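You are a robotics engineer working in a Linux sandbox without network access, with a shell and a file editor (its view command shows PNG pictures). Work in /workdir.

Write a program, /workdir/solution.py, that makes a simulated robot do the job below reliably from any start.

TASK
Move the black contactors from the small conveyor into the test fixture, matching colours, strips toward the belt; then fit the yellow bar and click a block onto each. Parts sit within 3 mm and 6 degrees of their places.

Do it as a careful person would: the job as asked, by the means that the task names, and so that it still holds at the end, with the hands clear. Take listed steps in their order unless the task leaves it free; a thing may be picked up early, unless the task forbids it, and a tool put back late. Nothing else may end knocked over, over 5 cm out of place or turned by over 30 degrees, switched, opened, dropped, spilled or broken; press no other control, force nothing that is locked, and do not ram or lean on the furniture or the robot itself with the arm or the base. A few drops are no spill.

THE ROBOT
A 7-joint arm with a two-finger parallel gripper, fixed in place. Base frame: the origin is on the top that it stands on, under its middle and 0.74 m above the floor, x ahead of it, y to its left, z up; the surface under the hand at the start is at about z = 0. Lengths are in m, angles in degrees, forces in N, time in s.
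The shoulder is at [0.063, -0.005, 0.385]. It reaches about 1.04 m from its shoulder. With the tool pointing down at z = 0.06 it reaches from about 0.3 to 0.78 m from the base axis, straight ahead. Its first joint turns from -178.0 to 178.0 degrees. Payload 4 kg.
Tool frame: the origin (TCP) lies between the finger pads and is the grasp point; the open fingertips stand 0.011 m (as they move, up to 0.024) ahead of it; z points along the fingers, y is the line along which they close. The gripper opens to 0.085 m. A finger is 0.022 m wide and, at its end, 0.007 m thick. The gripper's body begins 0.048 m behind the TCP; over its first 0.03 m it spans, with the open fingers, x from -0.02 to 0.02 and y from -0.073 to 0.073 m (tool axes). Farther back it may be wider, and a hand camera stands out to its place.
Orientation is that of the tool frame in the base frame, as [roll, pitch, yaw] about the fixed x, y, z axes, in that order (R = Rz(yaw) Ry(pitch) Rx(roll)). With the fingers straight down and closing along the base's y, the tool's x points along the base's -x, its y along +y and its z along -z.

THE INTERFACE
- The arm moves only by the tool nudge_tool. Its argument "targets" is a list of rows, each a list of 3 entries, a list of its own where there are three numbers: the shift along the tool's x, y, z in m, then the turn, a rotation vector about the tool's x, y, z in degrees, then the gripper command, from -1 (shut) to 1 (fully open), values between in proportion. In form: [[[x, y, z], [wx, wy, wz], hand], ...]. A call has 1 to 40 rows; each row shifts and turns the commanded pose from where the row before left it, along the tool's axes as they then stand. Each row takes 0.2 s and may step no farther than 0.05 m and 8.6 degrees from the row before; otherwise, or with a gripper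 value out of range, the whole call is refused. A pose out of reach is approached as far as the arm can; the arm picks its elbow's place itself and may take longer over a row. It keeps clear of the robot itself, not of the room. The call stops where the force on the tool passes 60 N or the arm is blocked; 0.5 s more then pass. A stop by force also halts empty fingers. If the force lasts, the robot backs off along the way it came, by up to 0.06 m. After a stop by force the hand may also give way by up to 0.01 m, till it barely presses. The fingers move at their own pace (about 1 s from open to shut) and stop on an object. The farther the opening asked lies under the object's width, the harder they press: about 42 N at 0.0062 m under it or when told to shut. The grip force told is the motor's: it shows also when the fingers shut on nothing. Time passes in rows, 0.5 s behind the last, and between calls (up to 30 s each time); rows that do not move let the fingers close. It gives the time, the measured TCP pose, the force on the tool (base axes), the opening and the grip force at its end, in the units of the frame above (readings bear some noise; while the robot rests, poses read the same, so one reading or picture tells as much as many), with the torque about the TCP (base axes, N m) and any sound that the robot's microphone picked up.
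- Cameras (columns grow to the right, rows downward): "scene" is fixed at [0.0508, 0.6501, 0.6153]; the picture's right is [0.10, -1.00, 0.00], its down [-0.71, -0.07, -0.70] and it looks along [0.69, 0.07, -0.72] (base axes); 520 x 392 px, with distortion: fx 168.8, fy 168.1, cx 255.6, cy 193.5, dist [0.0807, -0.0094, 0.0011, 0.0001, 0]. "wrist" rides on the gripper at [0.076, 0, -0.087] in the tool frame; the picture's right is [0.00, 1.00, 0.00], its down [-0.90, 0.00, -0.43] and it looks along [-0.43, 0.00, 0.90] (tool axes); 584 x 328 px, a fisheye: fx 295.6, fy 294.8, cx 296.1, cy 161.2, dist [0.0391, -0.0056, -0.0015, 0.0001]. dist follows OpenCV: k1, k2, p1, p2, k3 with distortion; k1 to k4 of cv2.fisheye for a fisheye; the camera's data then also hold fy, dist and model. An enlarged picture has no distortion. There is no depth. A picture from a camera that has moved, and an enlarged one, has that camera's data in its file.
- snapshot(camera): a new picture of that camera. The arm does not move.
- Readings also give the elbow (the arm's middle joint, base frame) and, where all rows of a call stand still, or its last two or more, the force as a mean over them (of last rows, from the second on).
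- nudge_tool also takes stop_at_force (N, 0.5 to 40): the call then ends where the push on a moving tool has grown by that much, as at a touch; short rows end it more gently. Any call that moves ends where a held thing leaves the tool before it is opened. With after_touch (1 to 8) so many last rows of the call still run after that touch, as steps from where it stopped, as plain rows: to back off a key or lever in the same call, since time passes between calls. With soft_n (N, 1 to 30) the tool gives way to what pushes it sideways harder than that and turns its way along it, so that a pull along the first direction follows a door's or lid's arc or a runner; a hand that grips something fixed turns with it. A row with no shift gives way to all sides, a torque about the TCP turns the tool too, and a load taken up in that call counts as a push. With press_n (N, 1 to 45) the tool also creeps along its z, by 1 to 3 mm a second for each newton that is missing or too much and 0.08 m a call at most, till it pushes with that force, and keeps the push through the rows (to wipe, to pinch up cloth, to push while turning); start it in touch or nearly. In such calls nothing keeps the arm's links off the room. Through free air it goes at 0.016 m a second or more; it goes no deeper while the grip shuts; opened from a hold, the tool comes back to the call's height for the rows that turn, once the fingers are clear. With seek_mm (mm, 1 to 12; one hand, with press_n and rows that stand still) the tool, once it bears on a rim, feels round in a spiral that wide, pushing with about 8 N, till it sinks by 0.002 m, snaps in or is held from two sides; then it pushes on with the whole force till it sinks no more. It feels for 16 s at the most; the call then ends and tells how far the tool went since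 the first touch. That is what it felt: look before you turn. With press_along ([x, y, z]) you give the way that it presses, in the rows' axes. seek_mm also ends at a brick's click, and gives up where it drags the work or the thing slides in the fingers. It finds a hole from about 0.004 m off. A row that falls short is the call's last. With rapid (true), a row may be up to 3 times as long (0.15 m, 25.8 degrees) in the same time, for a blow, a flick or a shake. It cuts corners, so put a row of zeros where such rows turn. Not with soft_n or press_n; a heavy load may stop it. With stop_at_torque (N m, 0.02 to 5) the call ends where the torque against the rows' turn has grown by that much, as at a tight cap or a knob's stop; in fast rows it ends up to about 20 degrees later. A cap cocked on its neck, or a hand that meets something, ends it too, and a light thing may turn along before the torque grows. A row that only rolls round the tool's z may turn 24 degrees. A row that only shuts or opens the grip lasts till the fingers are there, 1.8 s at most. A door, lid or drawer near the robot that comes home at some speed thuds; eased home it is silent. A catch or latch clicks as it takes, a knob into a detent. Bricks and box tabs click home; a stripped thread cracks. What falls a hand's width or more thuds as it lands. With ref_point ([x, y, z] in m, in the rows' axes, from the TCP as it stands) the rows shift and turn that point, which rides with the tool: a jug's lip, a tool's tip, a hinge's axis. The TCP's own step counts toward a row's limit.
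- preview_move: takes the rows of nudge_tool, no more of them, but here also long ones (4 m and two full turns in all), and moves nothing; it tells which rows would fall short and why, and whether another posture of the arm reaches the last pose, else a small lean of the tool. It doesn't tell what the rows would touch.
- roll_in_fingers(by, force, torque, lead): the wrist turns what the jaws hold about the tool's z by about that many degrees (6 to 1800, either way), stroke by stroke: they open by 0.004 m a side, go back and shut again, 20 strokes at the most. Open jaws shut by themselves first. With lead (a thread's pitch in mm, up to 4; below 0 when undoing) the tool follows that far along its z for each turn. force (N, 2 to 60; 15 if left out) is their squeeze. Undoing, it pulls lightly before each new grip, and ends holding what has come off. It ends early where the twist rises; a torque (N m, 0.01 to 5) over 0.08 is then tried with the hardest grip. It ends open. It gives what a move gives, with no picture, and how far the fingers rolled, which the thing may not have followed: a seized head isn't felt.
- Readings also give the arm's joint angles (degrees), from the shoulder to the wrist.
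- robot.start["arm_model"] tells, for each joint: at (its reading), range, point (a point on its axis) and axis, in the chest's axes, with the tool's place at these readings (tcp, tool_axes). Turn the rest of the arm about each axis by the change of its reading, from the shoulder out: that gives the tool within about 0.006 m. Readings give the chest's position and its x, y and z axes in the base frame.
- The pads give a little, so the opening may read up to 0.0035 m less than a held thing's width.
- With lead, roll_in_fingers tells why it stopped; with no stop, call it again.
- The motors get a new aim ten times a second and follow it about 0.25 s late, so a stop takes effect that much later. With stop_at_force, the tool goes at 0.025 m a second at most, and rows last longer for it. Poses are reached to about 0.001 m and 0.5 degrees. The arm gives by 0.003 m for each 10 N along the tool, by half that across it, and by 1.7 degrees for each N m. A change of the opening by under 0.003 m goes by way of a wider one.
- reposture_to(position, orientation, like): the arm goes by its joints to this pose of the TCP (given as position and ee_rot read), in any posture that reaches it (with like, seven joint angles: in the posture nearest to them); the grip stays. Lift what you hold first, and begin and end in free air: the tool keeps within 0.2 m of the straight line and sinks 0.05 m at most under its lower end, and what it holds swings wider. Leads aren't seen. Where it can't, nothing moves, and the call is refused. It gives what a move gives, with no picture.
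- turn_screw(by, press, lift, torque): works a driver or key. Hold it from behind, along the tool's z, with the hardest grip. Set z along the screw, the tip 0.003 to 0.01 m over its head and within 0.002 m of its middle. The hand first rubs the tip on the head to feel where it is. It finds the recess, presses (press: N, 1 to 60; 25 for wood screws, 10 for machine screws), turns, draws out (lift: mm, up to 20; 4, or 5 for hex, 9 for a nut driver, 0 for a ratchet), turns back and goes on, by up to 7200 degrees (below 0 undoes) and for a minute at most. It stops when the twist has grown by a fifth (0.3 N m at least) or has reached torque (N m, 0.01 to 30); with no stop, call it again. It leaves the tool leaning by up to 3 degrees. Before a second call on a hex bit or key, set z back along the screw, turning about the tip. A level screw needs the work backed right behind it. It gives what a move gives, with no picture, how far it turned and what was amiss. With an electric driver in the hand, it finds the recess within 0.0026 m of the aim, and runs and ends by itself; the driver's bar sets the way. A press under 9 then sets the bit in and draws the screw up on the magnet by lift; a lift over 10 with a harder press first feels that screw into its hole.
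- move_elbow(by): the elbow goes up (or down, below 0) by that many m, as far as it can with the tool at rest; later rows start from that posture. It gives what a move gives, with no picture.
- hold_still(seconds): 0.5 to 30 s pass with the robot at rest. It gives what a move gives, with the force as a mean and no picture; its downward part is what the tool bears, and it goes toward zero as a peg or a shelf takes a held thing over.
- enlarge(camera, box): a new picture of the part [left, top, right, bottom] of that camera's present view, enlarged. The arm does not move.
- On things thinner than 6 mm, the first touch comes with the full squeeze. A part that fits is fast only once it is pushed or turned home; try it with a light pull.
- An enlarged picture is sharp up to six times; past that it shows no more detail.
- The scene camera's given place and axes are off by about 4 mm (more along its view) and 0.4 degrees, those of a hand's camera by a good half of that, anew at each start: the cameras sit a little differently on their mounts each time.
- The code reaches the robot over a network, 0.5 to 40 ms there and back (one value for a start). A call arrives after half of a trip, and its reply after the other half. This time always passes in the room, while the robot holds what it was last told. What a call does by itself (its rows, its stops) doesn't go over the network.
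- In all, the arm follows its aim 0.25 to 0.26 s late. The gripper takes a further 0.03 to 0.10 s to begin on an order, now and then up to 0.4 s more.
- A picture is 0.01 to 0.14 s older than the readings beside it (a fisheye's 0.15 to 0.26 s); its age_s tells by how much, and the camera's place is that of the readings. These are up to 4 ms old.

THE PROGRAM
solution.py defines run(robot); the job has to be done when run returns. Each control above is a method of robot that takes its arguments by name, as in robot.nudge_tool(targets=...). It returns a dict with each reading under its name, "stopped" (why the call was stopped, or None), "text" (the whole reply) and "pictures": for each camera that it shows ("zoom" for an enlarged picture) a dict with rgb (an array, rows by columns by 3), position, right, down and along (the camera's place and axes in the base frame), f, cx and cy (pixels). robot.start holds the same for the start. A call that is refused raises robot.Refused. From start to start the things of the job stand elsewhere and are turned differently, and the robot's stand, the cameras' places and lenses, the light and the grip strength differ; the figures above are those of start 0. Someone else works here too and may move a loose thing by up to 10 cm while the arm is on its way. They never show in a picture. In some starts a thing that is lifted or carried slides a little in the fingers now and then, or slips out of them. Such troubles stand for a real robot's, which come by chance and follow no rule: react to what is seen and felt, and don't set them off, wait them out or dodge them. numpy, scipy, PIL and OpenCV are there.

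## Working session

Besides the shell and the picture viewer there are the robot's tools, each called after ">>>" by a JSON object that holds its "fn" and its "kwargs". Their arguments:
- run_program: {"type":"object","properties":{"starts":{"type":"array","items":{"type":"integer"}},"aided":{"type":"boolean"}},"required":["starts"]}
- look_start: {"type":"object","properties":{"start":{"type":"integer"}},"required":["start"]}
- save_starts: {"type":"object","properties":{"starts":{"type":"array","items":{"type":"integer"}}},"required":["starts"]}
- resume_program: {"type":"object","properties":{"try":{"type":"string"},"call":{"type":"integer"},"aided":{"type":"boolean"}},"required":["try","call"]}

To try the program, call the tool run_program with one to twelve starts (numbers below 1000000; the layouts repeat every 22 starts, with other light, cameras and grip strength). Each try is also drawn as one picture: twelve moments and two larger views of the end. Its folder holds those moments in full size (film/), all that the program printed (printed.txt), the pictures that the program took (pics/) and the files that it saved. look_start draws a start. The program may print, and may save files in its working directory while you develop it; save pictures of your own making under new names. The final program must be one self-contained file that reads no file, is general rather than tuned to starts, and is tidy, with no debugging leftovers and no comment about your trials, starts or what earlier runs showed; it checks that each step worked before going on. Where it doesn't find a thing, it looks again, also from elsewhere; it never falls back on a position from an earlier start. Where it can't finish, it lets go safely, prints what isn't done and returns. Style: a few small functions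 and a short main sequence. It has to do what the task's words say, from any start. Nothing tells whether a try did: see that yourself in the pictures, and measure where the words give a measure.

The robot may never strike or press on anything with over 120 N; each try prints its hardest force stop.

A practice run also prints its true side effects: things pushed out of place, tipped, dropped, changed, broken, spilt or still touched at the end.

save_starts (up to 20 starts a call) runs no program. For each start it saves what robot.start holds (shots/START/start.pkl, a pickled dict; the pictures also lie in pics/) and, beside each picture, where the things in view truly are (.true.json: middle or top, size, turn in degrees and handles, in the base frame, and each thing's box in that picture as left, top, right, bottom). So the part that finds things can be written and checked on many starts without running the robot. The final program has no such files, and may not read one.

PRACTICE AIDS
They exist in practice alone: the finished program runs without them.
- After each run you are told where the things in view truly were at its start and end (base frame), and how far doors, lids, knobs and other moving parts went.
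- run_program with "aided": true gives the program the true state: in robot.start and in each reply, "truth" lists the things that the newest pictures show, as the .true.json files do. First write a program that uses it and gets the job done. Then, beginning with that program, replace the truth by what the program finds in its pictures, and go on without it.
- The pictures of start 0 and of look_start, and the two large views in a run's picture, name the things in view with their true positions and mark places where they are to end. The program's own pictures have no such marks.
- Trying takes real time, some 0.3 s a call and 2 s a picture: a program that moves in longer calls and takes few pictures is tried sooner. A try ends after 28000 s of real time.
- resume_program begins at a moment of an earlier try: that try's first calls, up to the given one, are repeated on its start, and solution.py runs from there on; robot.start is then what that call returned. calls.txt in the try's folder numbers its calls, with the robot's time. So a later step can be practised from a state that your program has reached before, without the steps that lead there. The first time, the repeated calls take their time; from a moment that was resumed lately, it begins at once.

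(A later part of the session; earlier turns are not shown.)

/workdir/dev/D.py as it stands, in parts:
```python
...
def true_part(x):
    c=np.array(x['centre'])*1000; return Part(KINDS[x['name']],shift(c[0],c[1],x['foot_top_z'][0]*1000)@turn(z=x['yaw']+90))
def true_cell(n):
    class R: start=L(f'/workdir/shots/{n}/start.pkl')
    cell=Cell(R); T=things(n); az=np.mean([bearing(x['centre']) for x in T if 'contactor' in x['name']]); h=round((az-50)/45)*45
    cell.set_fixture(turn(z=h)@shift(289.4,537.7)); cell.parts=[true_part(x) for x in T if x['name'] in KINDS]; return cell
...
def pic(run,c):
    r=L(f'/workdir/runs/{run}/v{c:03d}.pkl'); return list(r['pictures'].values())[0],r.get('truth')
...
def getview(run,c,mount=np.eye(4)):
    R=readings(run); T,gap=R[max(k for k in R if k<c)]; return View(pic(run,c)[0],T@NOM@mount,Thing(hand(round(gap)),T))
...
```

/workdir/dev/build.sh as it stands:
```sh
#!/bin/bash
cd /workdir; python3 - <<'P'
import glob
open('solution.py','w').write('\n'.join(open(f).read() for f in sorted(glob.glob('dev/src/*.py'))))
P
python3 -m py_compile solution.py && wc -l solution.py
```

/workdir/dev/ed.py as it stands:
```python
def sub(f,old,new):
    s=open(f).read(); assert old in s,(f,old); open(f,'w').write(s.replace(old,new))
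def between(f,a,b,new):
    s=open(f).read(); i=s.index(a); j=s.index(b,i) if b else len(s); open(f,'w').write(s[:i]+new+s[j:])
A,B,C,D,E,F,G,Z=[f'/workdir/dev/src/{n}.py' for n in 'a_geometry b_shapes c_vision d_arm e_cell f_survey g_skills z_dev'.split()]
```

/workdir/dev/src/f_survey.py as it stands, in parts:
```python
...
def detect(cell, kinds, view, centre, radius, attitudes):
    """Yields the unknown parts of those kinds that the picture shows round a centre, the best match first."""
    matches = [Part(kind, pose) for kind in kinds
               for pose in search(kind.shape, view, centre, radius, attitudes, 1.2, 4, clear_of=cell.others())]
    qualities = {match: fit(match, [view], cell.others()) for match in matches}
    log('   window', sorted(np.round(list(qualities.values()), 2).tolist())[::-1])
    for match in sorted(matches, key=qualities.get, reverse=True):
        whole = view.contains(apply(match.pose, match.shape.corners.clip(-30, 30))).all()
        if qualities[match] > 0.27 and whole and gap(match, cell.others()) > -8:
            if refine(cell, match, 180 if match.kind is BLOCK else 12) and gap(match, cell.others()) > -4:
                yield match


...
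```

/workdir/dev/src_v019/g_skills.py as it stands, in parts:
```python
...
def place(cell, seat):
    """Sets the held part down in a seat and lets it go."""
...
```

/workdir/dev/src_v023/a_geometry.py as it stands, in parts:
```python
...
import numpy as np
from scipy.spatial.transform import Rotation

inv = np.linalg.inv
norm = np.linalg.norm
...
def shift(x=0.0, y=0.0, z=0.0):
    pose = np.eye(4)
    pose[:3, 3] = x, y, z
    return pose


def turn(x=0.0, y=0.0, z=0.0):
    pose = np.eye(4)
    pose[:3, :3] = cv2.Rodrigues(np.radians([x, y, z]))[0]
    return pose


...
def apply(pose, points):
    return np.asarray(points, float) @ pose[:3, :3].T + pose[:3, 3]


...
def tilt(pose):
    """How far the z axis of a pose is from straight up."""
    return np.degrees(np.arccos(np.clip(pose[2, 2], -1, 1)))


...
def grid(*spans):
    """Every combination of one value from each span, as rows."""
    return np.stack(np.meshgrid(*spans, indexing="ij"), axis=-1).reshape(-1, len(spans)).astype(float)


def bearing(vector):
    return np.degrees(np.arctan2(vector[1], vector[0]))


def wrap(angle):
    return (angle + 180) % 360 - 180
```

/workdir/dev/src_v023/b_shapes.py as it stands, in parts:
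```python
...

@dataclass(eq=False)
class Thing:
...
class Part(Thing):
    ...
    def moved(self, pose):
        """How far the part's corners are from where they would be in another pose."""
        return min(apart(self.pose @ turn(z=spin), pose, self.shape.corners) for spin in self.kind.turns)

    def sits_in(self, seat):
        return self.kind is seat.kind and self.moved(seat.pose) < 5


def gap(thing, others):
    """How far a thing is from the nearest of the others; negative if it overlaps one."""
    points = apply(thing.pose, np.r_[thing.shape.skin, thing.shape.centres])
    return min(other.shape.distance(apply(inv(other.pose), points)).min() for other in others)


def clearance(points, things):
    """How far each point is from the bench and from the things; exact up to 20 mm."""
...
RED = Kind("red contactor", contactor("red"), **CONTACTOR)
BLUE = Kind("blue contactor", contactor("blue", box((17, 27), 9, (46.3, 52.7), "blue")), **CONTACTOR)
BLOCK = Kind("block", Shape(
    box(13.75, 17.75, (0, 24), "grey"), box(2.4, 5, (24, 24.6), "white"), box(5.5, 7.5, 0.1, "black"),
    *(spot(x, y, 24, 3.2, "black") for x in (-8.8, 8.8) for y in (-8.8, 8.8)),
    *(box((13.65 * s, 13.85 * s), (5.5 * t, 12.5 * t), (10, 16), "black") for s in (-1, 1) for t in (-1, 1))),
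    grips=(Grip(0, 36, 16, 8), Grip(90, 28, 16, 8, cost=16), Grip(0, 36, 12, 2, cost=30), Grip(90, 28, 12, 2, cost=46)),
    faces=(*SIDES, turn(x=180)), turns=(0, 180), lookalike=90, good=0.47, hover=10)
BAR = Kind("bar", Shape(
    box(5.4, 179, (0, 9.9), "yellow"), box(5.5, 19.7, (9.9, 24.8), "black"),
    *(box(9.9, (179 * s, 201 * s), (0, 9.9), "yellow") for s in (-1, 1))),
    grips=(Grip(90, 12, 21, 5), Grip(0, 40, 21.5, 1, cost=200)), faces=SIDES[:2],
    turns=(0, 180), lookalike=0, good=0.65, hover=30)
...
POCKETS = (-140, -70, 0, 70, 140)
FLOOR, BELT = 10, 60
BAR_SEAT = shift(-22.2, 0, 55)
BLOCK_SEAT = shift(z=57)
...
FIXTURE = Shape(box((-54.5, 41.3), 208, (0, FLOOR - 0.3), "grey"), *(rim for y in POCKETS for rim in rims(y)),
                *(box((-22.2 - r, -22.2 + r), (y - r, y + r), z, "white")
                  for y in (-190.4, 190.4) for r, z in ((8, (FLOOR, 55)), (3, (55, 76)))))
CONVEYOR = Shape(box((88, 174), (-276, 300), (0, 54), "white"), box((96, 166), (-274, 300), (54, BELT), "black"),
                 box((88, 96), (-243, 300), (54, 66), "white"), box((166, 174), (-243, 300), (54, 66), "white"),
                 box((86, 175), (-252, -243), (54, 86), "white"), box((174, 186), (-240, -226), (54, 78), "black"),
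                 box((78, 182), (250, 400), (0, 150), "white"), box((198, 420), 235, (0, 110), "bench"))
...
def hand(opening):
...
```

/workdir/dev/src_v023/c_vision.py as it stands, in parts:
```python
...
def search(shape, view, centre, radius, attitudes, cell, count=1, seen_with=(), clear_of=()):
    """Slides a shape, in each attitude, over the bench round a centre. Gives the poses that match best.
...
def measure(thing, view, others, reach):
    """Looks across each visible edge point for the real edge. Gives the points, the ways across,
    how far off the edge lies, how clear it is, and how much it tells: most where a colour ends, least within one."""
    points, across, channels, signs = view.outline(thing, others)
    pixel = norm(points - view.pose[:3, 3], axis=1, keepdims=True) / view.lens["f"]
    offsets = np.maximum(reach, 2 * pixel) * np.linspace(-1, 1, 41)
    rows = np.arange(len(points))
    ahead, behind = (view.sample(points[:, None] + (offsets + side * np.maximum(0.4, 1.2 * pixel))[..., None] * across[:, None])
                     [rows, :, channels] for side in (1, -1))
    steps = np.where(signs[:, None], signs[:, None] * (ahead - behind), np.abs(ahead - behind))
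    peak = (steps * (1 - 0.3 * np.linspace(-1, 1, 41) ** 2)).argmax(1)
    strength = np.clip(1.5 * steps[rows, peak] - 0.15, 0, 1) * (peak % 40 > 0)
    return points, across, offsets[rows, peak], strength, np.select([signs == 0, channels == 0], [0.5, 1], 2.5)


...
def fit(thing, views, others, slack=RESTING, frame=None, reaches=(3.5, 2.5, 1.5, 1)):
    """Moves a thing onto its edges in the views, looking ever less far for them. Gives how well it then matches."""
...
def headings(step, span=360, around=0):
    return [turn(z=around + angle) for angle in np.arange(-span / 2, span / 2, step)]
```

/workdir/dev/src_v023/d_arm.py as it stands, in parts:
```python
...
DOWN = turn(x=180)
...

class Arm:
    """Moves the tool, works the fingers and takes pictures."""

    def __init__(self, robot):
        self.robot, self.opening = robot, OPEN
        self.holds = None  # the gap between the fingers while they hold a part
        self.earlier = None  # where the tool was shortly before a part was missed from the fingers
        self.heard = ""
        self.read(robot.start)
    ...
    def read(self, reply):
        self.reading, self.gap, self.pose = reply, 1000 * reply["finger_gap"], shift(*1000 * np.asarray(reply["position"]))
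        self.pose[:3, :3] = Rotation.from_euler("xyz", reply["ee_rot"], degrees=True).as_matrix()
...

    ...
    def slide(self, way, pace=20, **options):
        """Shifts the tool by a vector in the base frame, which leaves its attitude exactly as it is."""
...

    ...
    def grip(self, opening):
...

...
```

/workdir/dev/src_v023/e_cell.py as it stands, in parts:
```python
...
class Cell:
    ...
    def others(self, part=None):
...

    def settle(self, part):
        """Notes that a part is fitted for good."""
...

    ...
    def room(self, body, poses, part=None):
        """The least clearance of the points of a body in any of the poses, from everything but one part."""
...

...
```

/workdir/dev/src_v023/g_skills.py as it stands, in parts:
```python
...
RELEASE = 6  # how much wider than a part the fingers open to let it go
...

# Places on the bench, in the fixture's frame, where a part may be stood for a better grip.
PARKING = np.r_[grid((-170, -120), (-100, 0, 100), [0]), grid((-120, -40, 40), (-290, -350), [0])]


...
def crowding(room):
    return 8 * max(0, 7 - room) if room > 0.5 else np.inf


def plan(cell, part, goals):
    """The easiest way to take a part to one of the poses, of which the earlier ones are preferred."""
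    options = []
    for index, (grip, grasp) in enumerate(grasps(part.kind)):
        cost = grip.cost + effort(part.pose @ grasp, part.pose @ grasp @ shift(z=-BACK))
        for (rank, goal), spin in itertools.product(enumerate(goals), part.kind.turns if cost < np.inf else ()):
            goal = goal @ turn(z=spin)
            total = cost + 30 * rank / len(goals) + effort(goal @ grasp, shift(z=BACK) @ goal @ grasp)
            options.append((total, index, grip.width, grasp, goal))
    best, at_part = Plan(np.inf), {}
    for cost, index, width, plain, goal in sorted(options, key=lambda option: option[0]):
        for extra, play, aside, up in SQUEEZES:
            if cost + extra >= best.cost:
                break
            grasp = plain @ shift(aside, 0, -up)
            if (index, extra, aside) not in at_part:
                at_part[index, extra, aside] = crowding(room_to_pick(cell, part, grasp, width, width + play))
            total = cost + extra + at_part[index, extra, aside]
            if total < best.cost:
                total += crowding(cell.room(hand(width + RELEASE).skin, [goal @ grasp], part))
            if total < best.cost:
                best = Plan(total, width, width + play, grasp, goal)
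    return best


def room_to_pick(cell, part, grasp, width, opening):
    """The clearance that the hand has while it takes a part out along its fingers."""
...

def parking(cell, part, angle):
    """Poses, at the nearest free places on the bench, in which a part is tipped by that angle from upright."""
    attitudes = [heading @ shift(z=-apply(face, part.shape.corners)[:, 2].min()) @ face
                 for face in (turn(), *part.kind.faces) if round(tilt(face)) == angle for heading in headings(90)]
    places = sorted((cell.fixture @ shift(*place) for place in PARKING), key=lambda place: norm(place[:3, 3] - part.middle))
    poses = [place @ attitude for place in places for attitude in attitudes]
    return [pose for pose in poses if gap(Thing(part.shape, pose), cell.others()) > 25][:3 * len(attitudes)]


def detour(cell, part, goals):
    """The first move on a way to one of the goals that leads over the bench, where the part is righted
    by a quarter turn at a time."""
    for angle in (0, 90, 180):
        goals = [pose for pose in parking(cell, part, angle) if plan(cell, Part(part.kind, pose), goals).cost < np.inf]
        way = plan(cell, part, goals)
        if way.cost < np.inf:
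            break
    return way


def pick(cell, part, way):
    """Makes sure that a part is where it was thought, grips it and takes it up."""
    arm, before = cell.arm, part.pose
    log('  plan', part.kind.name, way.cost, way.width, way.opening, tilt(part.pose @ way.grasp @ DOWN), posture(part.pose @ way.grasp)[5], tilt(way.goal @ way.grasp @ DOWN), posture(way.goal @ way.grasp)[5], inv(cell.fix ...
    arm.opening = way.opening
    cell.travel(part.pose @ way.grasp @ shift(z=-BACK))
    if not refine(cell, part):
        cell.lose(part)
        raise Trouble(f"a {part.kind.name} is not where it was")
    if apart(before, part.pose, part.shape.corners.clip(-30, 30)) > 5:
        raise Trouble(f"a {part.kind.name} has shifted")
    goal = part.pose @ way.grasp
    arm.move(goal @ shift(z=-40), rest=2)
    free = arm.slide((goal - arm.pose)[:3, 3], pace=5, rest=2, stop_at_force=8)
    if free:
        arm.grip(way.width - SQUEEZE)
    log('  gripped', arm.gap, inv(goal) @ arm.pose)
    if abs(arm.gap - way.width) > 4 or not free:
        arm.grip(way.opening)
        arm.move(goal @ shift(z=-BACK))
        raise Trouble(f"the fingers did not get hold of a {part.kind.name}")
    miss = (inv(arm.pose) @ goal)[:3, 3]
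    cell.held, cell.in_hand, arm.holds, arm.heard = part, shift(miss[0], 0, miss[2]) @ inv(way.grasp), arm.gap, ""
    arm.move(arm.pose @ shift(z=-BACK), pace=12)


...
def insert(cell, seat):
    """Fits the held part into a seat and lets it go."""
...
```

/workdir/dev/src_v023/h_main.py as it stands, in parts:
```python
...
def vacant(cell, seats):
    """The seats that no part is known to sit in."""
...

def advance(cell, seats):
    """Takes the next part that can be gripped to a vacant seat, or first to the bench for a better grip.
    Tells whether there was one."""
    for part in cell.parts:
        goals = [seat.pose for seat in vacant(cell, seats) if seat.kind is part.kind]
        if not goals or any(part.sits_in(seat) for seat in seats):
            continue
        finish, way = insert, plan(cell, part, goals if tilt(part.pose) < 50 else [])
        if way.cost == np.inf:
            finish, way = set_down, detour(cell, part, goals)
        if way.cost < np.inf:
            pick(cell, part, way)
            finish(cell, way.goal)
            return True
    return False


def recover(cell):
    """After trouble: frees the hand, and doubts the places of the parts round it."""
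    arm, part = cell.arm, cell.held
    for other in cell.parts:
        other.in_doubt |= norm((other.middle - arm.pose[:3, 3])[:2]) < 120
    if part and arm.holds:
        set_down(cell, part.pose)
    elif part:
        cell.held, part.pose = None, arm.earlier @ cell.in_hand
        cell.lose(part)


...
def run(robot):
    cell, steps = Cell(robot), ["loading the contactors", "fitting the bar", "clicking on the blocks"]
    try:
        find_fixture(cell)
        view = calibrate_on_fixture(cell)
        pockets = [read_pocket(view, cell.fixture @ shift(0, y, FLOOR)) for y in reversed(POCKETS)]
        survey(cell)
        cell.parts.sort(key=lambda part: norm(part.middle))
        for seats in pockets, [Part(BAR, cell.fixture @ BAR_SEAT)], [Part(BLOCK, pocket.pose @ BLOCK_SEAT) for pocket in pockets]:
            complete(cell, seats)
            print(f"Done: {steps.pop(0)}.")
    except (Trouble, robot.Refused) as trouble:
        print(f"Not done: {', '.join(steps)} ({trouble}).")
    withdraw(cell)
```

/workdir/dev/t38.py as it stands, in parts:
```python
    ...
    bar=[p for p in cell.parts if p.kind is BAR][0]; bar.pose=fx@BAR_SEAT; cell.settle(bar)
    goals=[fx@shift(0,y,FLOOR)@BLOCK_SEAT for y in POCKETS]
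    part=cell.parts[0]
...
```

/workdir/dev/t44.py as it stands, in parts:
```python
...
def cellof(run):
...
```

```bash
cd /workdir; cat > /tmp/e6.py <<'P'
import sys; sys.path.insert(0,'/workdir/dev')
from ed import *
H='/workdir/dev/src/h_main.py'
sub(F,'''    matches = [Part(kind, pose) for kind in kinds
               for pose in search(kind.shape, view, centre, radius, attitudes, 1.2, 4, clear_of=cell.others())]
''','''    backdrop = cell.fixed if centre[2] > BELT / 2 else ()
    matches = [Part(kind, pose) for kind in kinds
               for pose in search(kind.shape, view, centre, radius, attitudes, 1.2, 4, backdrop, cell.others())]
''')
sub(C,'''    return points, across, offsets[rows, peak], strength, np.select([signs == 0, channels == 0], [0.5, 1], 2.5)''',
'''    coloured = (channels > 0) & thing.shape.colour.any(0)[channels]
    return points, across, offsets[rows, peak], strength, np.select([signs == 0, coloured], [0.5, 2.5], 1)''')
sub(C,"most where a colour ends, least within one.","most where its own colour ends, least within one.")
sub(G,'''    free = arm.slide((goal - arm.pose)[:3, 3], pace=5, rest=2, stop_at_force=8)
    if free:
''','''    free = arm.slide((goal - arm.pose)[:3, 3], pace=5, rest=2, stop_at_force=8) or (inv(arm.pose) @ goal)[2, 3] < 3
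    if free:
''')
between(G,'''

# Places on the bench''','''@dataclass''','''PARKING = grid(range(-260, 161, 60), range(-380, 161, 60), [0])  # where, in the fixture's frame, a part may be stood


''')
between(G,'def parking','def detour','''def parking(cell, part, angle):
    """Poses, at free places in easy reach on the bench, in which a part is tipped by that angle from upright."""
    attitudes = [heading @ shift(z=-apply(face, part.shape.corners)[:, 2].min()) @ face
                 for face in (turn(), *part.kind.faces) if round(tilt(face)) == angle for heading in headings(90)]
    places = sorted((cell.fixture @ shift(*place) for place in PARKING), key=lambda place: abs(norm(place[:2, 3]) - 520))
    poses = (place @ attitude for place in places for attitude in attitudes)
    free = (pose for pose in poses if gap(Thing(part.shape, pose), cell.others()) > 40)
    return list(itertools.islice(free, 3 * len(attitudes)))


''')
P
python3 /tmp/e6.py; cat > dev/t45.py <<'P'
from t44 import *
runs=sorted(glob.glob('/workdir/runs/02[0-9]_*'))[int(sys.argv[1])::2]; tot=np.zeros(3)
for path in runs:
    run=os.path.basename(path)
    if run=='022_start44': continue
    fx,M,c0,lines=cellof(run); fixed=[Thing(FIXTURE,fx),Thing(CONVEYOR,fx)]; yaw=bearing(fx[:,0])
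    att=[shift(z=BELT) @ heading for side in (0, 180) for heading in headings(6, 36, yaw + side)]
    cs=[int(l.split()[0][1:]) for l in lines if ' window [0' in l and l.count(',')==7][:3]; miss=[]
    for c,y in zip(cs,(-150,0,150)):
        v=getview(run,c,M); centre=apply(fx,[130,y,BELT]); T=[true_part(x) for x in pic(run,c)[1] if 'contactor' in x['name']]
        T=[t for t in T if np.abs((t.pose[:3,3]-centre)[:2]).max()<78]
        for t in T:
            tot[0]+=1
            for k,sw in enumerate(((),fixed)):
                ms=[Part(t.kind,p) for p in search(t.shape,v,centre,80,att,1.2,4,seen_with=sw,clear_of=fixed)]
                ok=[i for i,m in enumerate(ms) if fit(m,[v],fixed)>0.27 and m.moved(t.pose)<6]
                tot[k+1]+=bool(ok)
                if not ok: miss.append(('old','new')[k]+str((inv(fx)@t.pose)[1,3].round()-y))
    if miss: print(run,miss,flush=True)
print(tot)
P
export OMP_NUM_THREADS=1; (timeout 570 python3 dev/t45.py 0 > /tmp/m0.txt 2>&1 &) ; timeout 570 python3 dev/t45.py 1 > /tmp/m1.txt 2>&1; sleep 15; cat /tmp/m0.txt /tmp/m1.txt
```

```text
022_start26 ['old-19.0']
022_start33 ['old4.0']
022_start35 ['old32.0']
023_start32 ['old-94.0']
[68. 64. 68.]
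020_start2 ['old-15.0']
022_start32 ['old-93.0']
023_start44 ['old17.0']
[73. 70. 73.]
```

```bash
cd /workdir; cat > dev/t46.py <<'P'
from t44 import *
run='023_start50'; fx,M,_,_=cellof(run); O=[Thing(FIXTURE,fx),Thing(CONVEYOR,fx),Part(BAR,shift(480,250.3)@turn(z=-53.9))]
print(fit(Part(BLOCK,shift(364.3,141.8)@turn(z=-53.7)),[getview(run,32,M)],O))
P
python3 dev/t46.py; cat > dev/t47.py <<'P'
from D import *
order=sys.argv[1]; rng=np.random.default_rng(5); tot=[]; bad=0
for n in range(int(sys.argv[2])):
    cell=true_cell(n%20); fx=cell.fixture
    cs=[p for p in cell.parts if p.kind in (RED,BLUE)]; cs.sort(key=lambda p:(inv(fx)@p.pose)[1,3])
    for p,y,dy in zip(cs,(-197,-115,-33,49,150),(4,14,16,20,45)):
        p.pose=fx@shift(130+rng.uniform(-4,4),y+rng.uniform(-dy,dy)*(1 if dy<45 else 0)+(dy==45)*rng.uniform(-20,45),BELT)@turn(z=180*(abs(wrap(bearing((inv(fx)@p.pose)[:,0])))>90)+rng.uniform(-10,10))
    cell.parts.sort(key=lambda part: norm(part.middle)*(1 if order=='near' else -1))
    seats=[Part(kind, fx @ shift(0, y, FLOOR)) for y, kind in zip(POCKETS, (BLUE,RED,RED,BLUE,RED))]
    if order!='farnear': seats=seats[::-1]
    out=[]
    for _ in seats:
        for part in cell.parts:
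            goals=[seat.pose for seat in vacant(cell, seats) if seat.kind is part.kind]
            if not goals: continue
            P=plan(cell,part,goals)
            if P.cost<np.inf:
                k=[i for i,g in enumerate(goals) if norm((g-P.goal)[:3,3])<1][0]; cost=P.cost-30*k/len(goals); tot.append(cost)
                if cost>70: out.append(f'{part.kind.name[:3]}{(inv(fx)@part.pose)[1,3]:.0f}>{(inv(fx)@P.goal)[1,3]:.0f}:{cost:.0f}/{P.width}+{P.opening-P.width}/{tilt(part.pose@P.grasp@DOWN):.0f}')
                part.pose=P.goal; cell.settle(part); break
            t0=time.time(); W=detour(cell,part,goals); bad+=1
            out.append(f'{part.kind.name[:3]}:FAIL{(inv(fx)@part.pose)[:2,3].round()} detour {W.cost:.0f} {time.time()-t0:.0f}s')
    if out: print(n,' '.join(out),flush=True)
print(order,len(tot),'bad',bad,np.mean(tot).round(),np.percentile(tot,[90,97,100]).round())
P
export OMP_NUM_THREADS=1; (timeout 570 python3 dev/t47.py near 60 > /tmp/m0.txt 2>&1 &) ; timeout 570 python3 dev/t47.py farnear 60 > /tmp/m1.txt 2>&1; sleep 30; tail -n 14 /tmp/m0.txt /tmp/m1.txt
```

```text
0.291866028708134
==> /tmp/m0.txt <==
37 red:FAIL[126. 171.] detour 42 2s
40 red158>-70:79/58+6/20
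44 red188>-70:139/58+6/25
45 red169>-70:108/58+6/20
46 red189>-70:71/58+12/20
48 red155>-70:75/58+6/15
49 red187>-70:101/58+6/25
50 red179>-70:72/58+12/15
51 red190>-70:101/58+6/25
53 red158>-70:82/58+6/20
54 red189>-70:110/58+6/25
56 red183>-70:101/58+6/20
57 red160>-70:98/58+6/20
near 297 bad 3 22.0 [ 74. 101. 139.]

==> /tmp/m1.txt <==
37 red171>-70:72/58+12/20
40 red158>-70:79/58+6/20
44 red188>-70:139/58+6/25
45 red169>-70:108/58+6/20
46 red189>-70:71/58+12/20
48 red155>-70:75/58+6/15
49 red187>-70:106/58+6/25
50 red179>-70:72/58+12/15
51 red190>-70:101/58+6/25
53 red158>-70:82/58+6/20
54 red189>-70:112/58+6/20
56 red183>-70:101/58+6/20
57 red160>-70:98/58+6/20
farnear 300 bad 0 23.0 [ 74. 101. 139.]
```

```bash
cd /workdir; cat > /tmp/e7.py <<'P'
import sys; sys.path.insert(0,'/workdir/dev')
from ed import *
H='/workdir/dev/src/h_main.py'
sub(G,'''    """The easiest way to take a part to one of the poses, of which the earlier ones are preferred."""''','''    """The easiest way to take a part to one of the poses."""''')
sub(G,"for (rank, goal), spin in itertools.product(enumerate(goals), part.kind.turns","for goal, spin in itertools.product(goals, part.kind.turns")
sub(G,"cost + 30 * rank / len(goals) + effort","cost + effort")
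sub(G,"key=lambda place: abs(norm(place[:2, 3]) - 520))","key=remoteness)")
sub(D,'''class Arm:''','''def remoteness(pose):
    """How far a place is from those at which the hand can lean to every side."""
    return abs(norm(pose[:2, 3]) - 520)


class Arm:''')
sub(H,"cell.parts.sort(key=lambda part: norm(part.middle))","cell.parts.sort(key=lambda part: -remoteness(part.pose))  # the hardest to reach get the first choice of seats")
sub(H,"for y in reversed(POCKETS)]","for y in POCKETS]")
P
python3 /tmp/e7.py; cat > dev/t47.py <<'P'
from D import *
rng=np.random.default_rng(int(sys.argv[1])); tot={}; bad=0
for n in range(int(sys.argv[2])):
    cell=true_cell(n%20); fx=cell.fixture
    cs=[p for p in cell.parts if p.kind in (RED,BLUE)]; cs.sort(key=lambda p:(inv(fx)@p.pose)[1,3])
    for p,y,dy in zip(cs,(-197,-115,-33,49,150),(4,14,16,20,45)):
        p.pose=fx@shift(130+rng.uniform(-4,4),y+rng.uniform(-dy,dy)*(1 if dy<45 else 0)+(dy==45)*rng.uniform(-20,45),BELT)@turn(z=180*(abs(wrap(bearing((inv(fx)@p.pose)[:,0])))>90)+rng.uniform(-10,10))
    for p in cell.parts:
        if p.kind is BLOCK:
            old=p.pose
            for _ in range(20):
                p.pose=shift(*rng.uniform(-30,30,2))@old@turn(z=rng.uniform(-45,45))
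                if gap(p,cell.others(p))>10: break
            else: p.pose=old
    cell.parts.sort(key=lambda part: -remoteness(part.pose))
    pockets=[Part(kind, fx @ shift(0, y, FLOOR)) for y, kind in zip(POCKETS, (BLUE,RED,RED,BLUE,RED))]
    out=[]
    for seats in pockets, [Part(BAR, cell.fixture @ BAR_SEAT)], [Part(BLOCK, pocket.pose @ BLOCK_SEAT) for pocket in pockets]:
      for _ in seats:
        for part in cell.parts:
            goals=[seat.pose for seat in vacant(cell, seats) if seat.kind is part.kind]
            if not goals: continue
            P=plan(cell,part,goals)
            if P.cost<np.inf:
                tot.setdefault(part.kind.name[-3:],[]).append(P.cost)
                if P.cost>100:
                    r1=room_to_pick(cell,part,P.grasp,P.width,P.opening); r2=cell.room(hand(P.width+RELEASE).skin,[P.goal@P.grasp],part)
                    who=min(cell.others(part),key=lambda t:min(clearance(apply(part.pose@P.grasp@shift(z=-b),hand(P.opening).skin)+[0,0,1000],[Thing(t.shape,shift(z=1000)@t.pose)]).min() for b in (0,30,60)))
                    nm=who.kind.name if isinstance(who,Part) else [k for k,v in globals().items() if v is who.shape][0]
                    out.append(f'{part.kind.name[:3]}{(inv(fx)@part.pose)[:2,3].round()}>{(inv(fx)@P.goal)[1,3]:.0f}:{P.cost:.0f}/{P.width}+{P.opening-P.width}/{tilt(part.pose@P.grasp@DOWN):.0f} r{r1:.1f}({nm[:5]}),{r2:.1f}')
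                part.pose=P.goal; cell.settle(part); break
            t0=time.time(); W=detour(cell,part,goals); bad+=1
            out.append(f'{part.kind.name[:3]}:FAIL{(inv(fx)@part.pose)[:2,3].round()} detour {W.cost:.0f} {time.time()-t0:.0f}s')
    if out: print(n,' '.join(out),flush=True)
for k,v in tot.items(): print(k,len(v),'bad',bad,np.mean(v).round(),np.percentile(v,[90,97,100]).round())
P
export OMP_NUM_THREADS=1; (timeout 570 python3 dev/t47.py 1 40 > /tmp/m0.txt 2>&1 &) ; timeout 570 python3 dev/t47.py 2 40 > /tmp/m1.txt 2>&1; sleep 30; cat /tmp/m0.txt /tmp/m1.txt | sed 's/  */ /g'
```

```text
0 blo[ 58. -293.]>0:121/28+6/0 r13.0(CONVE),0.7
5 blo[ 165. -315.]>0:123/28+6/0 r13.0(LEAFL),0.7
8 blo[ 121. -323.]>-0:121/28+6/0 r13.0(CONVE),0.7
12 red[133. 174.]>-70:129/58+6/25 r2.1(LEAFL),8.5
13 red[132. 181.]>-70:104/58+6/20 r8.0(LEAFL),9.2
17 red[134. 187.]>-70:111/58+6/25 r5.8(LEAFL),8.5
20 red[127. 193.]>-70:114/58+6/25 r5.6(red c),8.5 blo[ 49. -278.]>0:121/28+6/0 r13.0(CONVE),0.7
21 blo[ 152. -327.]>-0:112/36+6/20 r1.3(CONVE),5.6
23 blo[-150. -337.]>-140:126/28+6/35 r5.6(STAND),6.6
24 red[131. 195.]>-70:104/58+6/25 r7.0(LEAFL),5.8
25 red[132. 144.]>-70:101/58+6/15 r5.7(LEAFL),9.9
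28 blo[ 121. -318.]>-0:123/36+6/35 r4.1(CONVE),6.4
29 red[132. 174.]>-70:108/58+6/20 r5.9(LEAFL),9.2
34 red[131. 194.]>-70:102/58+6/20 r6.4(LEAFL),9.2
tor 200 bad 0 22.0 [ 71. 102. 129.]
bar 40 bad 0 46.0 [46. 46. 46.]
ock 200 bad 0 24.0 [ 63. 112. 126.]
3 red[129. 192.]>-70:124/58+6/25 r5.5(LEAFL),8.5
5 red[129. 191.]>-70:102/58+6/25 r7.5(LEAFL),5.8
7 red[134. 139.]>-70:104/58+6/15 r4.5(LEAFL),9.9
9 red[131. 166.]>-70:116/58+6/20 r4.4(LEAFL),9.2
11 red[133. 190.]>-70:115/58+6/25 r4.9(LEAFL),8.5
13 blo[ 128. -309.]>0:121/28+6/0 r10.7(CONVE),0.7
18 blo[ 39. -247.]>-0:121/28+6/0 r13.0(FIXTU),0.7
19 blo[ 90. -310.]>-0:121/28+6/0 r12.4(CONVE),0.7
26 blo[ 52. -249.]>-0:121/28+6/0 r12.5(CONVE),0.7
28 blo[ 148. -319.]>-0:121/28+6/0 r8.6(CONVE),0.7
31 red[133. 151.]>-70:117/58+6/20 r2.5(LEAFL),9.2
33 blo[-149. -331.]>-140:108/28+6/30 r6.2(STAND),7.1
35 blo[ 170. -315.]>-0:121/28+6/0 r13.0(LEAFL),0.7
38 red[132. 174.]>-0:104/45+12/20 r12.5(CONVE),5.9
tor 200 bad 0 22.0 [ 69. 102. 124.]
bar 40 bad 0 46.0 [46. 46. 46.]
ock 200 bad 0 25.0 [ 63. 108. 121.]
```

```bash
cd /workdir; cat > /tmp/e8.py <<'P'
import sys; sys.path.insert(0,'/workdir/dev')
from ed import *
H='/workdir/dev/src/h_main.py'
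sub(A,"from scipy.spatial","from scipy.optimize import linear_sum_assignment\nfrom scipy.spatial")
between(D,'def remoteness','class Arm:','')
sub(G,"key=remoteness)","key=lambda place: abs(norm(place[:2, 3]) - 520))")
sub(G,"if room > 0.5 else np.inf","if room > 1 else np.inf")
between(H,'        cell.parts.sort(','        for seats in pockets','')
between(H,'def advance','def recover','''def allot(cell, seats):
    """Pairs the loose parts with the vacant seats so that the whole is easiest. Yields each part with its seat
    and the plan to take it straight there."""
    parts = [part for part in cell.parts if not any(part.sits_in(seat) for seat in seats)]
    for kind in dict.fromkeys(part.kind for part in parts):
        own, free = ([thing for thing in things if thing.kind is kind] for things in (parts, vacant(cell, seats)))
        ways = [[plan(cell, part, [seat.pose] if tilt(part.pose) < 50 else []) for seat in free] for part in own]
        for row, column in zip(*linear_sum_assignment([[min(way.cost, 300) ** 2 for way in row] for row in ways])):
            yield own[row], free[column], ways[row][column]


def advance(cell, seats):
    """Takes the next part that can be gripped to a vacant seat, or first to the bench for a better grip.
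    Tells whether there was one."""
    for part, seat, way in allot(cell, seats):
        finish = insert
        if way.cost == np.inf:
            finish, way = set_down, detour(cell, part, [seat.pose])
        if way.cost < np.inf:
            pick(cell, part, way)
            finish(cell, way.goal)
            return True
    return False


''')
P
python3 /tmp/e8.py; python3 - <<'P'
s=open('/workdir/dev/t47.py').read()
s=s.replace("    cell.parts.sort(key=lambda part: -remoteness(part.pose))\n","    rng.shuffle(cell.parts)\n")
s=s.replace("""        for part in cell.parts:
            goals=[seat.pose for seat in vacant(cell, seats) if seat.kind is part.kind]
            if not goals: continue
            P=plan(cell,part,goals)
""","""        for part,seat,P in allot(cell,seats):
            goals=[seat.pose]
""")
s=s.replace("for k,v in tot.items()","print(time.time()-T0)\nfor k,v in tot.items()").replace("tot={};","tot={}; T0=time.time();")
open('/workdir/dev/t47.py','w').write(s)
P
export OMP_NUM_THREADS=1; (timeout 570 python3 dev/t47.py 1 30 > /tmp/m0.txt 2>&1 &) ; timeout 570 python3 dev/t47.py 2 30 > /tmp/m1.txt 2>&1; sleep 5; cat /tmp/m0.txt /tmp/m1.txt | sed 's/  */ /g'
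```

```text
6 red[133. 190.]>-70:103/58+6/20 r4.7(LEAFL),9.2
20 red[129. 174.]>0:101/58+6/20 r6.9(LEAFL),9.2
9 red[133. 179.]>-70:106/58+6/20 r6.5(LEAFL),9.2
11 red[132. 181.]>-70:112/58+6/25 r4.7(LEAFL),8.5
12 red[128. 190.]>-70:114/58+6/25 r6.0(LEAFL),8.3
13 red[129. 194.]>-70:104/58+6/25 r6.7(LEAFL),8.5
16 red[131. 176.]>-70:115/58+6/25 r4.0(LEAFL),8.5
```

```bash
cd /workdir; dev/build.sh
```

```text
1381 solution.py
```

>>> {"fn": "run_program", "kwargs": {"starts": [44,50,53,54,55,56,57,58], "aided": true}}

```text
start 44: the program ran to its end; ended at 658 s after 240 calls; force stops 0; side effects: none; picture: runs/024_start44/film.png
truly, at the start (base frame, m): low volt contactor middle [0.42, 0.341, 0.091], turned -89.0 degrees; mini contactor middle [0.42, 0.423, 0.091], turned -91.0 degrees; low volt contactor middle [0.421, 0.496, 0.091], turned 96.0 degrees; mini contactor middle [0.424, 0.567, 0.091], turned -89.0 degrees; mini contactor middle [0.419, 0.705, 0.091], turned 87.0 degrees; clamping bar middle [0.147, 0.511, 0.013], turned -86.0 degrees; auxiliary block middle [0.213, 0.33, 0.012], turned -56.0 degrees; auxiliary block middle [0.219, 0.249, 0.012], turned -83.0 degrees; auxiliary block middle [0.36, 0.262, 0.012], turned 9.0 degrees; auxiliary block middle [0.303, 0.181, 0.012], turned -93.0 degrees; auxiliary block middle [0.286, 0.255, 0.012], turned -67.0 degrees
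truly, at the end (base frame, m): low volt contactor middle [0.29, 0.398, 0.041], turned -90.0 degrees; mini contactor middle [0.289, 0.678, 0.041], turned -90.0 degrees; low volt contactor middle [0.29, 0.608, 0.041], turned -90.0 degrees; mini contactor middle [0.29, 0.538, 0.041], turned -90.0 degrees; mini contactor middle [0.29, 0.468, 0.041], turned -90.0 degrees; clamping bar middle [0.268, 0.538, 0.067], turned -90.0 degrees; auxiliary block middle [0.29, 0.468, 0.079], turned 90.0 degrees; auxiliary block middle [0.29, 0.398, 0.079], turned -90.0 degrees; auxiliary block middle [0.289, 0.678, 0.079], turned 90.0 degrees; auxiliary block middle [0.29, 0.538, 0.079], turned -90.0 degrees; auxiliary block middle [0.29, 0.608, 0.079], turned -90.0 degrees; leaflet middle [0.587, 0.531, 0.243], turned -92.0 degrees
Done: loading the contactors.
Done: fitting the bar.
Trying again: the fingers did not get hold of a block.
Done: clicking on the blocks.

start 50: the program ran to its end; ended at 548 s after 214 calls; force stops 0; side effects: none; picture: runs/024_start50/film.png
truly, at the start (base frame, m): low volt contactor middle [0.535, -0.056, 0.091], turned -131.0 degrees; mini contactor middle [0.596, 0.002, 0.091], turned -137.0 degrees; low volt contactor middle [0.65, 0.06, 0.091], turned 45.0 degrees; mini contactor middle [0.724, 0.129, 0.091], turned -128.0 degrees; mini contactor middle [0.792, 0.2, 0.091], turned 48.0 degrees; clamping bar middle [0.48, 0.25, 0.013], turned -144.0 degrees; auxiliary block middle [0.335, 0.048, 0.012], turned -137.0 degrees; auxiliary block middle [0.28, -0.003, 0.012], turned -137.0 degrees; auxiliary block middle [0.423, -0.025, 0.012], turned -38.0 degrees; auxiliary block middle [0.254, 0.038, 0.012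], turned -138.0 degrees; auxiliary block middle [0.407, -0.127, 0.012], turned -123.0 degrees; leaflet middle [0.784, -0.045, 0.243], turned -135.0 degrees
truly, at the end (base frame, m): low volt contactor middle [0.487, 0.076, 0.041], turned -135.0 degrees; mini contactor middle [0.685, 0.274, 0.041], turned -135.0 degrees; low volt contactor middle [0.635, 0.225, 0.041], turned -135.0 degrees; mini contactor middle [0.585, 0.176, 0.041], turned -135.0 degrees; mini contactor middle [0.536, 0.126, 0.041], turned -135.0 degrees; clamping bar middle [0.57, 0.191, 0.067], turned -135.0 degrees; auxiliary block middle [0.487, 0.076, 0.079], turned -135.0 degrees; auxiliary block middle [0.585, 0.176, 0.079], turned 45.0 degrees; auxiliary block middle [0.635, 0.225, 0.079], turned 45.0 degrees; auxiliary block middle [0.536, 0.126, 0.079], turned 45.0 degrees; auxiliary block middle [0.685, 0.274, 0.079], turned -135.0 degrees; leaflet middle [0.784, -0.045, 0.243], turned -135.0 degrees
Done: loading the contactors.
Done: fitting the bar.
Done: clicking on the blocks.

start 53: the program ran to its end; ended at 539 s after 211 calls; force stops 0; side effects: none; picture: runs/024_start53/film.png
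truly, at the start (base frame, m): low volt contactor middle [0.424, 0.346, 0.091], turned -89.0 degrees; mini contactor middle [0.416, 0.413, 0.091], turned -91.0 degrees; low volt contactor middle [0.421, 0.522, 0.091], turned 89.0 degrees; mini contactor middle [0.42, 0.587, 0.091], turned -89.0 degrees; mini contactor middle [0.417, 0.659, 0.091], turned 91.0 degrees; clamping bar middle [0.138, 0.532, 0.013], turned -84.0 degrees; auxiliary block middle [0.157, 0.279, 0.012], turned -79.0 degrees; auxiliary block middle [0.232, 0.158, 0.012], turned -74.0 degrees; auxiliary block middle [0.241, 0.266, 0.012], turned -30.0 degrees; auxiliary block middle [0.337, 0.292, 0.012], turned -70.0 degrees; auxiliary block middle [0.355, 0.226, 0.012], turned -78.0 degrees; leaflet middle [0.582, 0.521, 0.243], turned -91.0 degrees
truly, at the end (base frame, m): low volt contactor middle [0.29, 0.398, 0.041], turned -90.0 degrees; mini contactor middle [0.29, 0.538, 0.041], turned -90.0 degrees; low volt contactor middle [0.29, 0.608, 0.041], turned -90.0 degrees; mini contactor middle [0.29, 0.678, 0.041], turned -90.0 degrees; mini contactor middle [0.29, 0.468, 0.041], turned -90.0 degrees; clamping bar middle [0.268, 0.539, 0.067], turned -90.0 degrees; auxiliary block middle [0.29, 0.538, 0.079], turned -90.0 degrees; auxiliary block middle [0.29, 0.468, 0.079], turned 90.0 degrees; auxiliary block middle [0.29, 0.678, 0.079], turned -90.0 degrees; auxiliary block middle [0.29, 0.398, 0.079], turned -90.0 degrees; auxiliary block middle [0.29, 0.608, 0.079], turned -90.0 degrees; leaflet middle [0.582, 0.521, 0.243], turned -91.0 degrees
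Done: loading the contactors.
Done: fitting the bar.
Done: clicking on the blocks.

start 54: the program ran to its end; ended at 672 s after 256 calls; force stops 0; side effects: none; picture: runs/024_start54/film.png
truly, at the start (base frame, m): low volt contactor middle [0.54, -0.053, 0.091], turned -135.0 degrees; mini contactor middle [0.591, -0.006, 0.091], turned -137.0 degrees; low volt contactor middle [0.654, 0.055, 0.091], turned 45.0 degrees; mini contactor middle [0.72, 0.121, 0.091], turned -135.0 degrees; mini contactor middle [0.77, 0.176, 0.091], turned 44.0 degrees; clamping bar middle [0.553, 0.289, 0.013], turned -130.0 degrees; auxiliary block middle [0.269, 0.128, 0.012], turned -157.0 degrees; auxiliary block middle [0.298, 0.064, 0.012], turned -157.0 degrees; auxiliary block middle [0.364, 0.116, 0.012], turned -85.0 degrees; auxiliary block middle [0.351, 0.041, 0.012], turned -147.0 degrees; auxiliary block middle [0.33, -0.068, 0.012], turned -166.0 degrees; leaflet middle [0.786, -0.042, 0.243], turned -135.0 degrees
truly, at the end (base frame, m): low volt contactor middle [0.486, 0.076, 0.041], turned -135.0 degrees; mini contactor middle [0.536, 0.125, 0.041], turned -135.0 degrees; low volt contactor middle [0.636, 0.225, 0.041], turned -135.0 degrees; mini contactor middle [0.685, 0.274, 0.041], turned -135.0 degrees; mini contactor middle [0.585, 0.175, 0.041], turned -135.0 degrees; clamping bar middle [0.57, 0.191, 0.067], turned -135.0 degrees; auxiliary block middle [0.636, 0.225, 0.079], turned -135.0 degrees; auxiliary block middle [0.536, 0.125, 0.079], turned -135.0 degrees; auxiliary block middle [0.585, 0.175, 0.079], turned -135.0 degrees; auxiliary block middle [0.486, 0.076, 0.079], turned -135.0 degrees; auxiliary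 block middle [0.685, 0.274, 0.079], turned -135.0 degrees; leaflet middle [0.786, -0.042, 0.243], turned -135.0 degrees
Done: loading the contactors.
Done: fitting the bar.
Trying again: the fingers did not get hold of a block.
Done: clicking on the blocks.

start 55: the program ran to its end; ended at 517 s after 214 calls; force stops 0; side effects: none; picture: runs/024_start55/film.png
truly, at the start (base frame, m): low volt contactor middle [0.42, 0.341, 0.091], turned -89.0 degrees; mini contactor middle [0.417, 0.429, 0.091], turned -93.0 degrees; low volt contactor middle [0.424, 0.496, 0.091], turned 91.0 degrees; mini contactor middle [0.42, 0.587, 0.091], turned -89.0 degrees; mini contactor middle [0.424, 0.692, 0.091], turned 89.0 degrees; clamping bar middle [0.153, 0.521, 0.013], turned -97.0 degrees; auxiliary block middle [0.076, 0.373, 0.012], turned -109.0 degrees; auxiliary block middle [0.229, 0.222, 0.012], turned -91.0 degrees; auxiliary block middle [0.158, 0.28, 0.012], turned 30.0 degrees; auxiliary block middle [0.279, 0.178, 0.012], turned -108.0 degrees; auxiliary block middle [0.376, 0.234, 0.012], turned -91.0 degrees; leaflet middle [0.586, 0.523, 0.243], turned -90.0 degrees
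truly, at the end (base frame, m): low volt contactor middle [0.29, 0.398, 0.041], turned -90.0 degrees; mini contactor middle [0.29, 0.468, 0.041], turned -90.0 degrees; low volt contactor middle [0.29, 0.608, 0.041], turned -90.0 degrees; mini contactor middle [0.29, 0.678, 0.041], turned -90.0 degrees; mini contactor middle [0.29, 0.538, 0.041], turned -90.0 degrees; clamping bar middle [0.268, 0.538, 0.067], turned -90.0 degrees; auxiliary block middle [0.29, 0.538, 0.079], turned -90.0 degrees; auxiliary block middle [0.29, 0.468, 0.079], turned -90.0 degrees; auxiliary block middle [0.29, 0.398, 0.079], turned -90.0 degrees; auxiliary block middle [0.29, 0.608, 0.079], turned -90.0 degrees; auxiliary block middle [0.29, 0.678, 0.079], turned -90.0 degrees; leaflet middle [0.586, 0.523, 0.243], turned -90.0 degrees
Done: loading the contactors.
Done: fitting the bar.
Done: clicking on the blocks.

start 56: the program ran to its end; ended at 524 s after 212 calls; force stops 0; side effects: none; picture: runs/024_start56/film.png
truly, at the start (base frame, m): low volt contactor middle [0.42, 0.341, 0.091], turned -89.0 degrees; mini contactor middle [0.419, 0.433, 0.091], turned -83.0 degrees; low volt contactor middle [0.42, 0.505, 0.091], turned 91.0 degrees; mini contactor middle [0.42, 0.587, 0.091], turned -89.0 degrees; mini contactor middle [0.416, 0.68, 0.091], turned 92.0 degrees; clamping bar middle [0.141, 0.568, 0.013], turned -105.0 degrees; auxiliary block middle [0.134, 0.311, 0.012], turned -76.0 degrees; auxiliary block middle [0.171, 0.248, 0.012], turned -110.0 degrees; auxiliary block middle [0.202, 0.307, 0.012], turned -35.0 degrees; auxiliary block middle [0.359, 0.272, 0.012], turned -83.0 degrees; auxiliary block middle [0.301, 0.288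, 0.012], turned -100.0 degrees; leaflet middle [0.585, 0.523, 0.243], turned -90.0 degrees
truly, at the end (base frame, m): low volt contactor middle [0.289, 0.398, 0.041], turned -90.0 degrees; mini contactor middle [0.29, 0.469, 0.041], turned -90.0 degrees; low volt contactor middle [0.29, 0.609, 0.041], turned -90.0 degrees; mini contactor middle [0.29, 0.678, 0.041], turned -90.0 degrees; mini contactor middle [0.29, 0.539, 0.041], turned -90.0 degrees; clamping bar middle [0.268, 0.538, 0.067], turned -90.0 degrees; auxiliary block middle [0.29, 0.469, 0.079], turned -90.0 degrees; auxiliary block middle [0.289, 0.398, 0.079], turned -90.0 degrees; auxiliary block middle [0.29, 0.678, 0.079], turned 90.0 degrees; auxiliary block middle [0.29, 0.609, 0.079], turned -90.0 degrees; auxiliary block middle [0.29, 0.539, 0.079], turned -90.0 degrees; leaflet middle [0.585, 0.523, 0.243], turned -90.0 degrees
Done: loading the contactors.
Done: fitting the bar.
Done: clicking on the blocks.

start 57: the program ran to its end; ended at 577 s after 219 calls; force stops 0; side effects: none; picture: runs/024_start57/film.png
truly, at the start (base frame, m): low volt contactor middle [0.42, 0.341, 0.091], turned -89.0 degrees; mini contactor middle [0.419, 0.413, 0.091], turned -81.0 degrees; low volt contactor middle [0.417, 0.523, 0.091], turned 86.0 degrees; mini contactor middle [0.422, 0.59, 0.091], turned -87.0 degrees; mini contactor middle [0.42, 0.72, 0.091], turned 99.0 degrees; clamping bar middle [0.16, 0.587, 0.013], turned -92.0 degrees; auxiliary block middle [0.163, 0.281, 0.012], turned -109.0 degrees; auxiliary block middle [0.146, 0.202, 0.012], turned -61.0 degrees; auxiliary block middle [0.193, 0.349, 0.012], turned 16.0 degrees; auxiliary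 block middle [0.284, 0.266, 0.012], turned -126.0 degrees; auxiliary block middle [0.402, 0.242, 0.012], turned -112.0 degrees
truly, at the end (base frame, m): low volt contactor middle [0.29, 0.399, 0.041], turned -90.0 degrees; mini contactor middle [0.29, 0.678, 0.041], turned -90.0 degrees; low volt contactor middle [0.289, 0.608, 0.041], turned -90.0 degrees; mini contactor middle [0.29, 0.539, 0.041], turned -90.0 degrees; mini contactor middle [0.289, 0.469, 0.041], turned -90.0 degrees; clamping bar middle [0.267, 0.538, 0.067], turned -90.0 degrees; auxiliary block middle [0.29, 0.399, 0.079], turned 90.0 degrees; auxiliary block middle [0.289, 0.469, 0.079], turned 90.0 degrees; auxiliary block middle [0.289, 0.608, 0.079], turned 90.0 degrees; auxiliary block middle [0.29, 0.539, 0.079], turned -90.0 degrees; auxiliary block middle [0.29, 0.678, 0.079], turned -90.0 degrees; leaflet middle [0.585, 0.523, 0.243], turned -90.0 degrees
Done: loading the contactors.
Done: fitting the bar.
Done: clicking on the blocks.

start 58: the program ran to its end; ended at 532 s after 215 calls; force stops 0; side effects: none; picture: runs/024_start58/film.png
truly, at the start (base frame, m): low volt contactor middle [0.341, -0.42, 0.091], turned -179.0 degrees; mini contactor middle [0.424, -0.418, 0.091], turned 175.0 degrees; low volt contactor middle [0.506, -0.419, 0.091], turned -4.0 degrees; mini contactor middle [0.587, -0.42, 0.091], turned -179.0 degrees; mini contactor middle [0.66, -0.421, 0.091], turned 1.0 degrees; clamping bar middle [0.548, -0.161, 0.013], turned 175.0 degrees; auxiliary block middle [0.377, -0.09, 0.012], turned -171.0 degrees; auxiliary block middle [0.309, -0.131, 0.012], turned 161.0 degrees; auxiliary block middle [0.26, -0.26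, 0.012], turned -95.0 degrees; auxiliary block middle [0.276, -0.205, 0.012], turned 169.0 degrees; auxiliary block middle [0.295, -0.343, 0.012], turned -160.0 degrees; leaflet middle [0.518, -0.587, 0.243], turned 180.0 degrees
truly, at the end (base frame, m): low volt contactor middle [0.608, -0.29, 0.041], turned 180.0 degrees; mini contactor middle [0.468, -0.29, 0.041], turned 180.0 degrees; low volt contactor middle [0.398, -0.29, 0.041], turned -180.0 degrees; mini contactor middle [0.678, -0.29, 0.041], turned 180.0 degrees; mini contactor middle [0.538, -0.29, 0.041], turned -180.0 degrees; clamping bar middle [0.538, -0.268, 0.067], turned -180.0 degrees; auxiliary block middle [0.678, -0.29, 0.079], turned -180.0 degrees; auxiliary block middle [0.398, -0.29, 0.079], turned -180.0 degrees; auxiliary block middle [0.468, -0.29, 0.079], turned 180.0 degrees; auxiliary block middle [0.538, -0.29, 0.079], turned -180.0 degrees; auxiliary block middle [0.608, -0.29, 0.079], turned 180.0 degrees; leaflet middle [0.518, -0.587, 0.243], turned 180.0 degrees
Done: loading the contactors.
Done: fitting the bar.
Done: clicking on the blocks.
```

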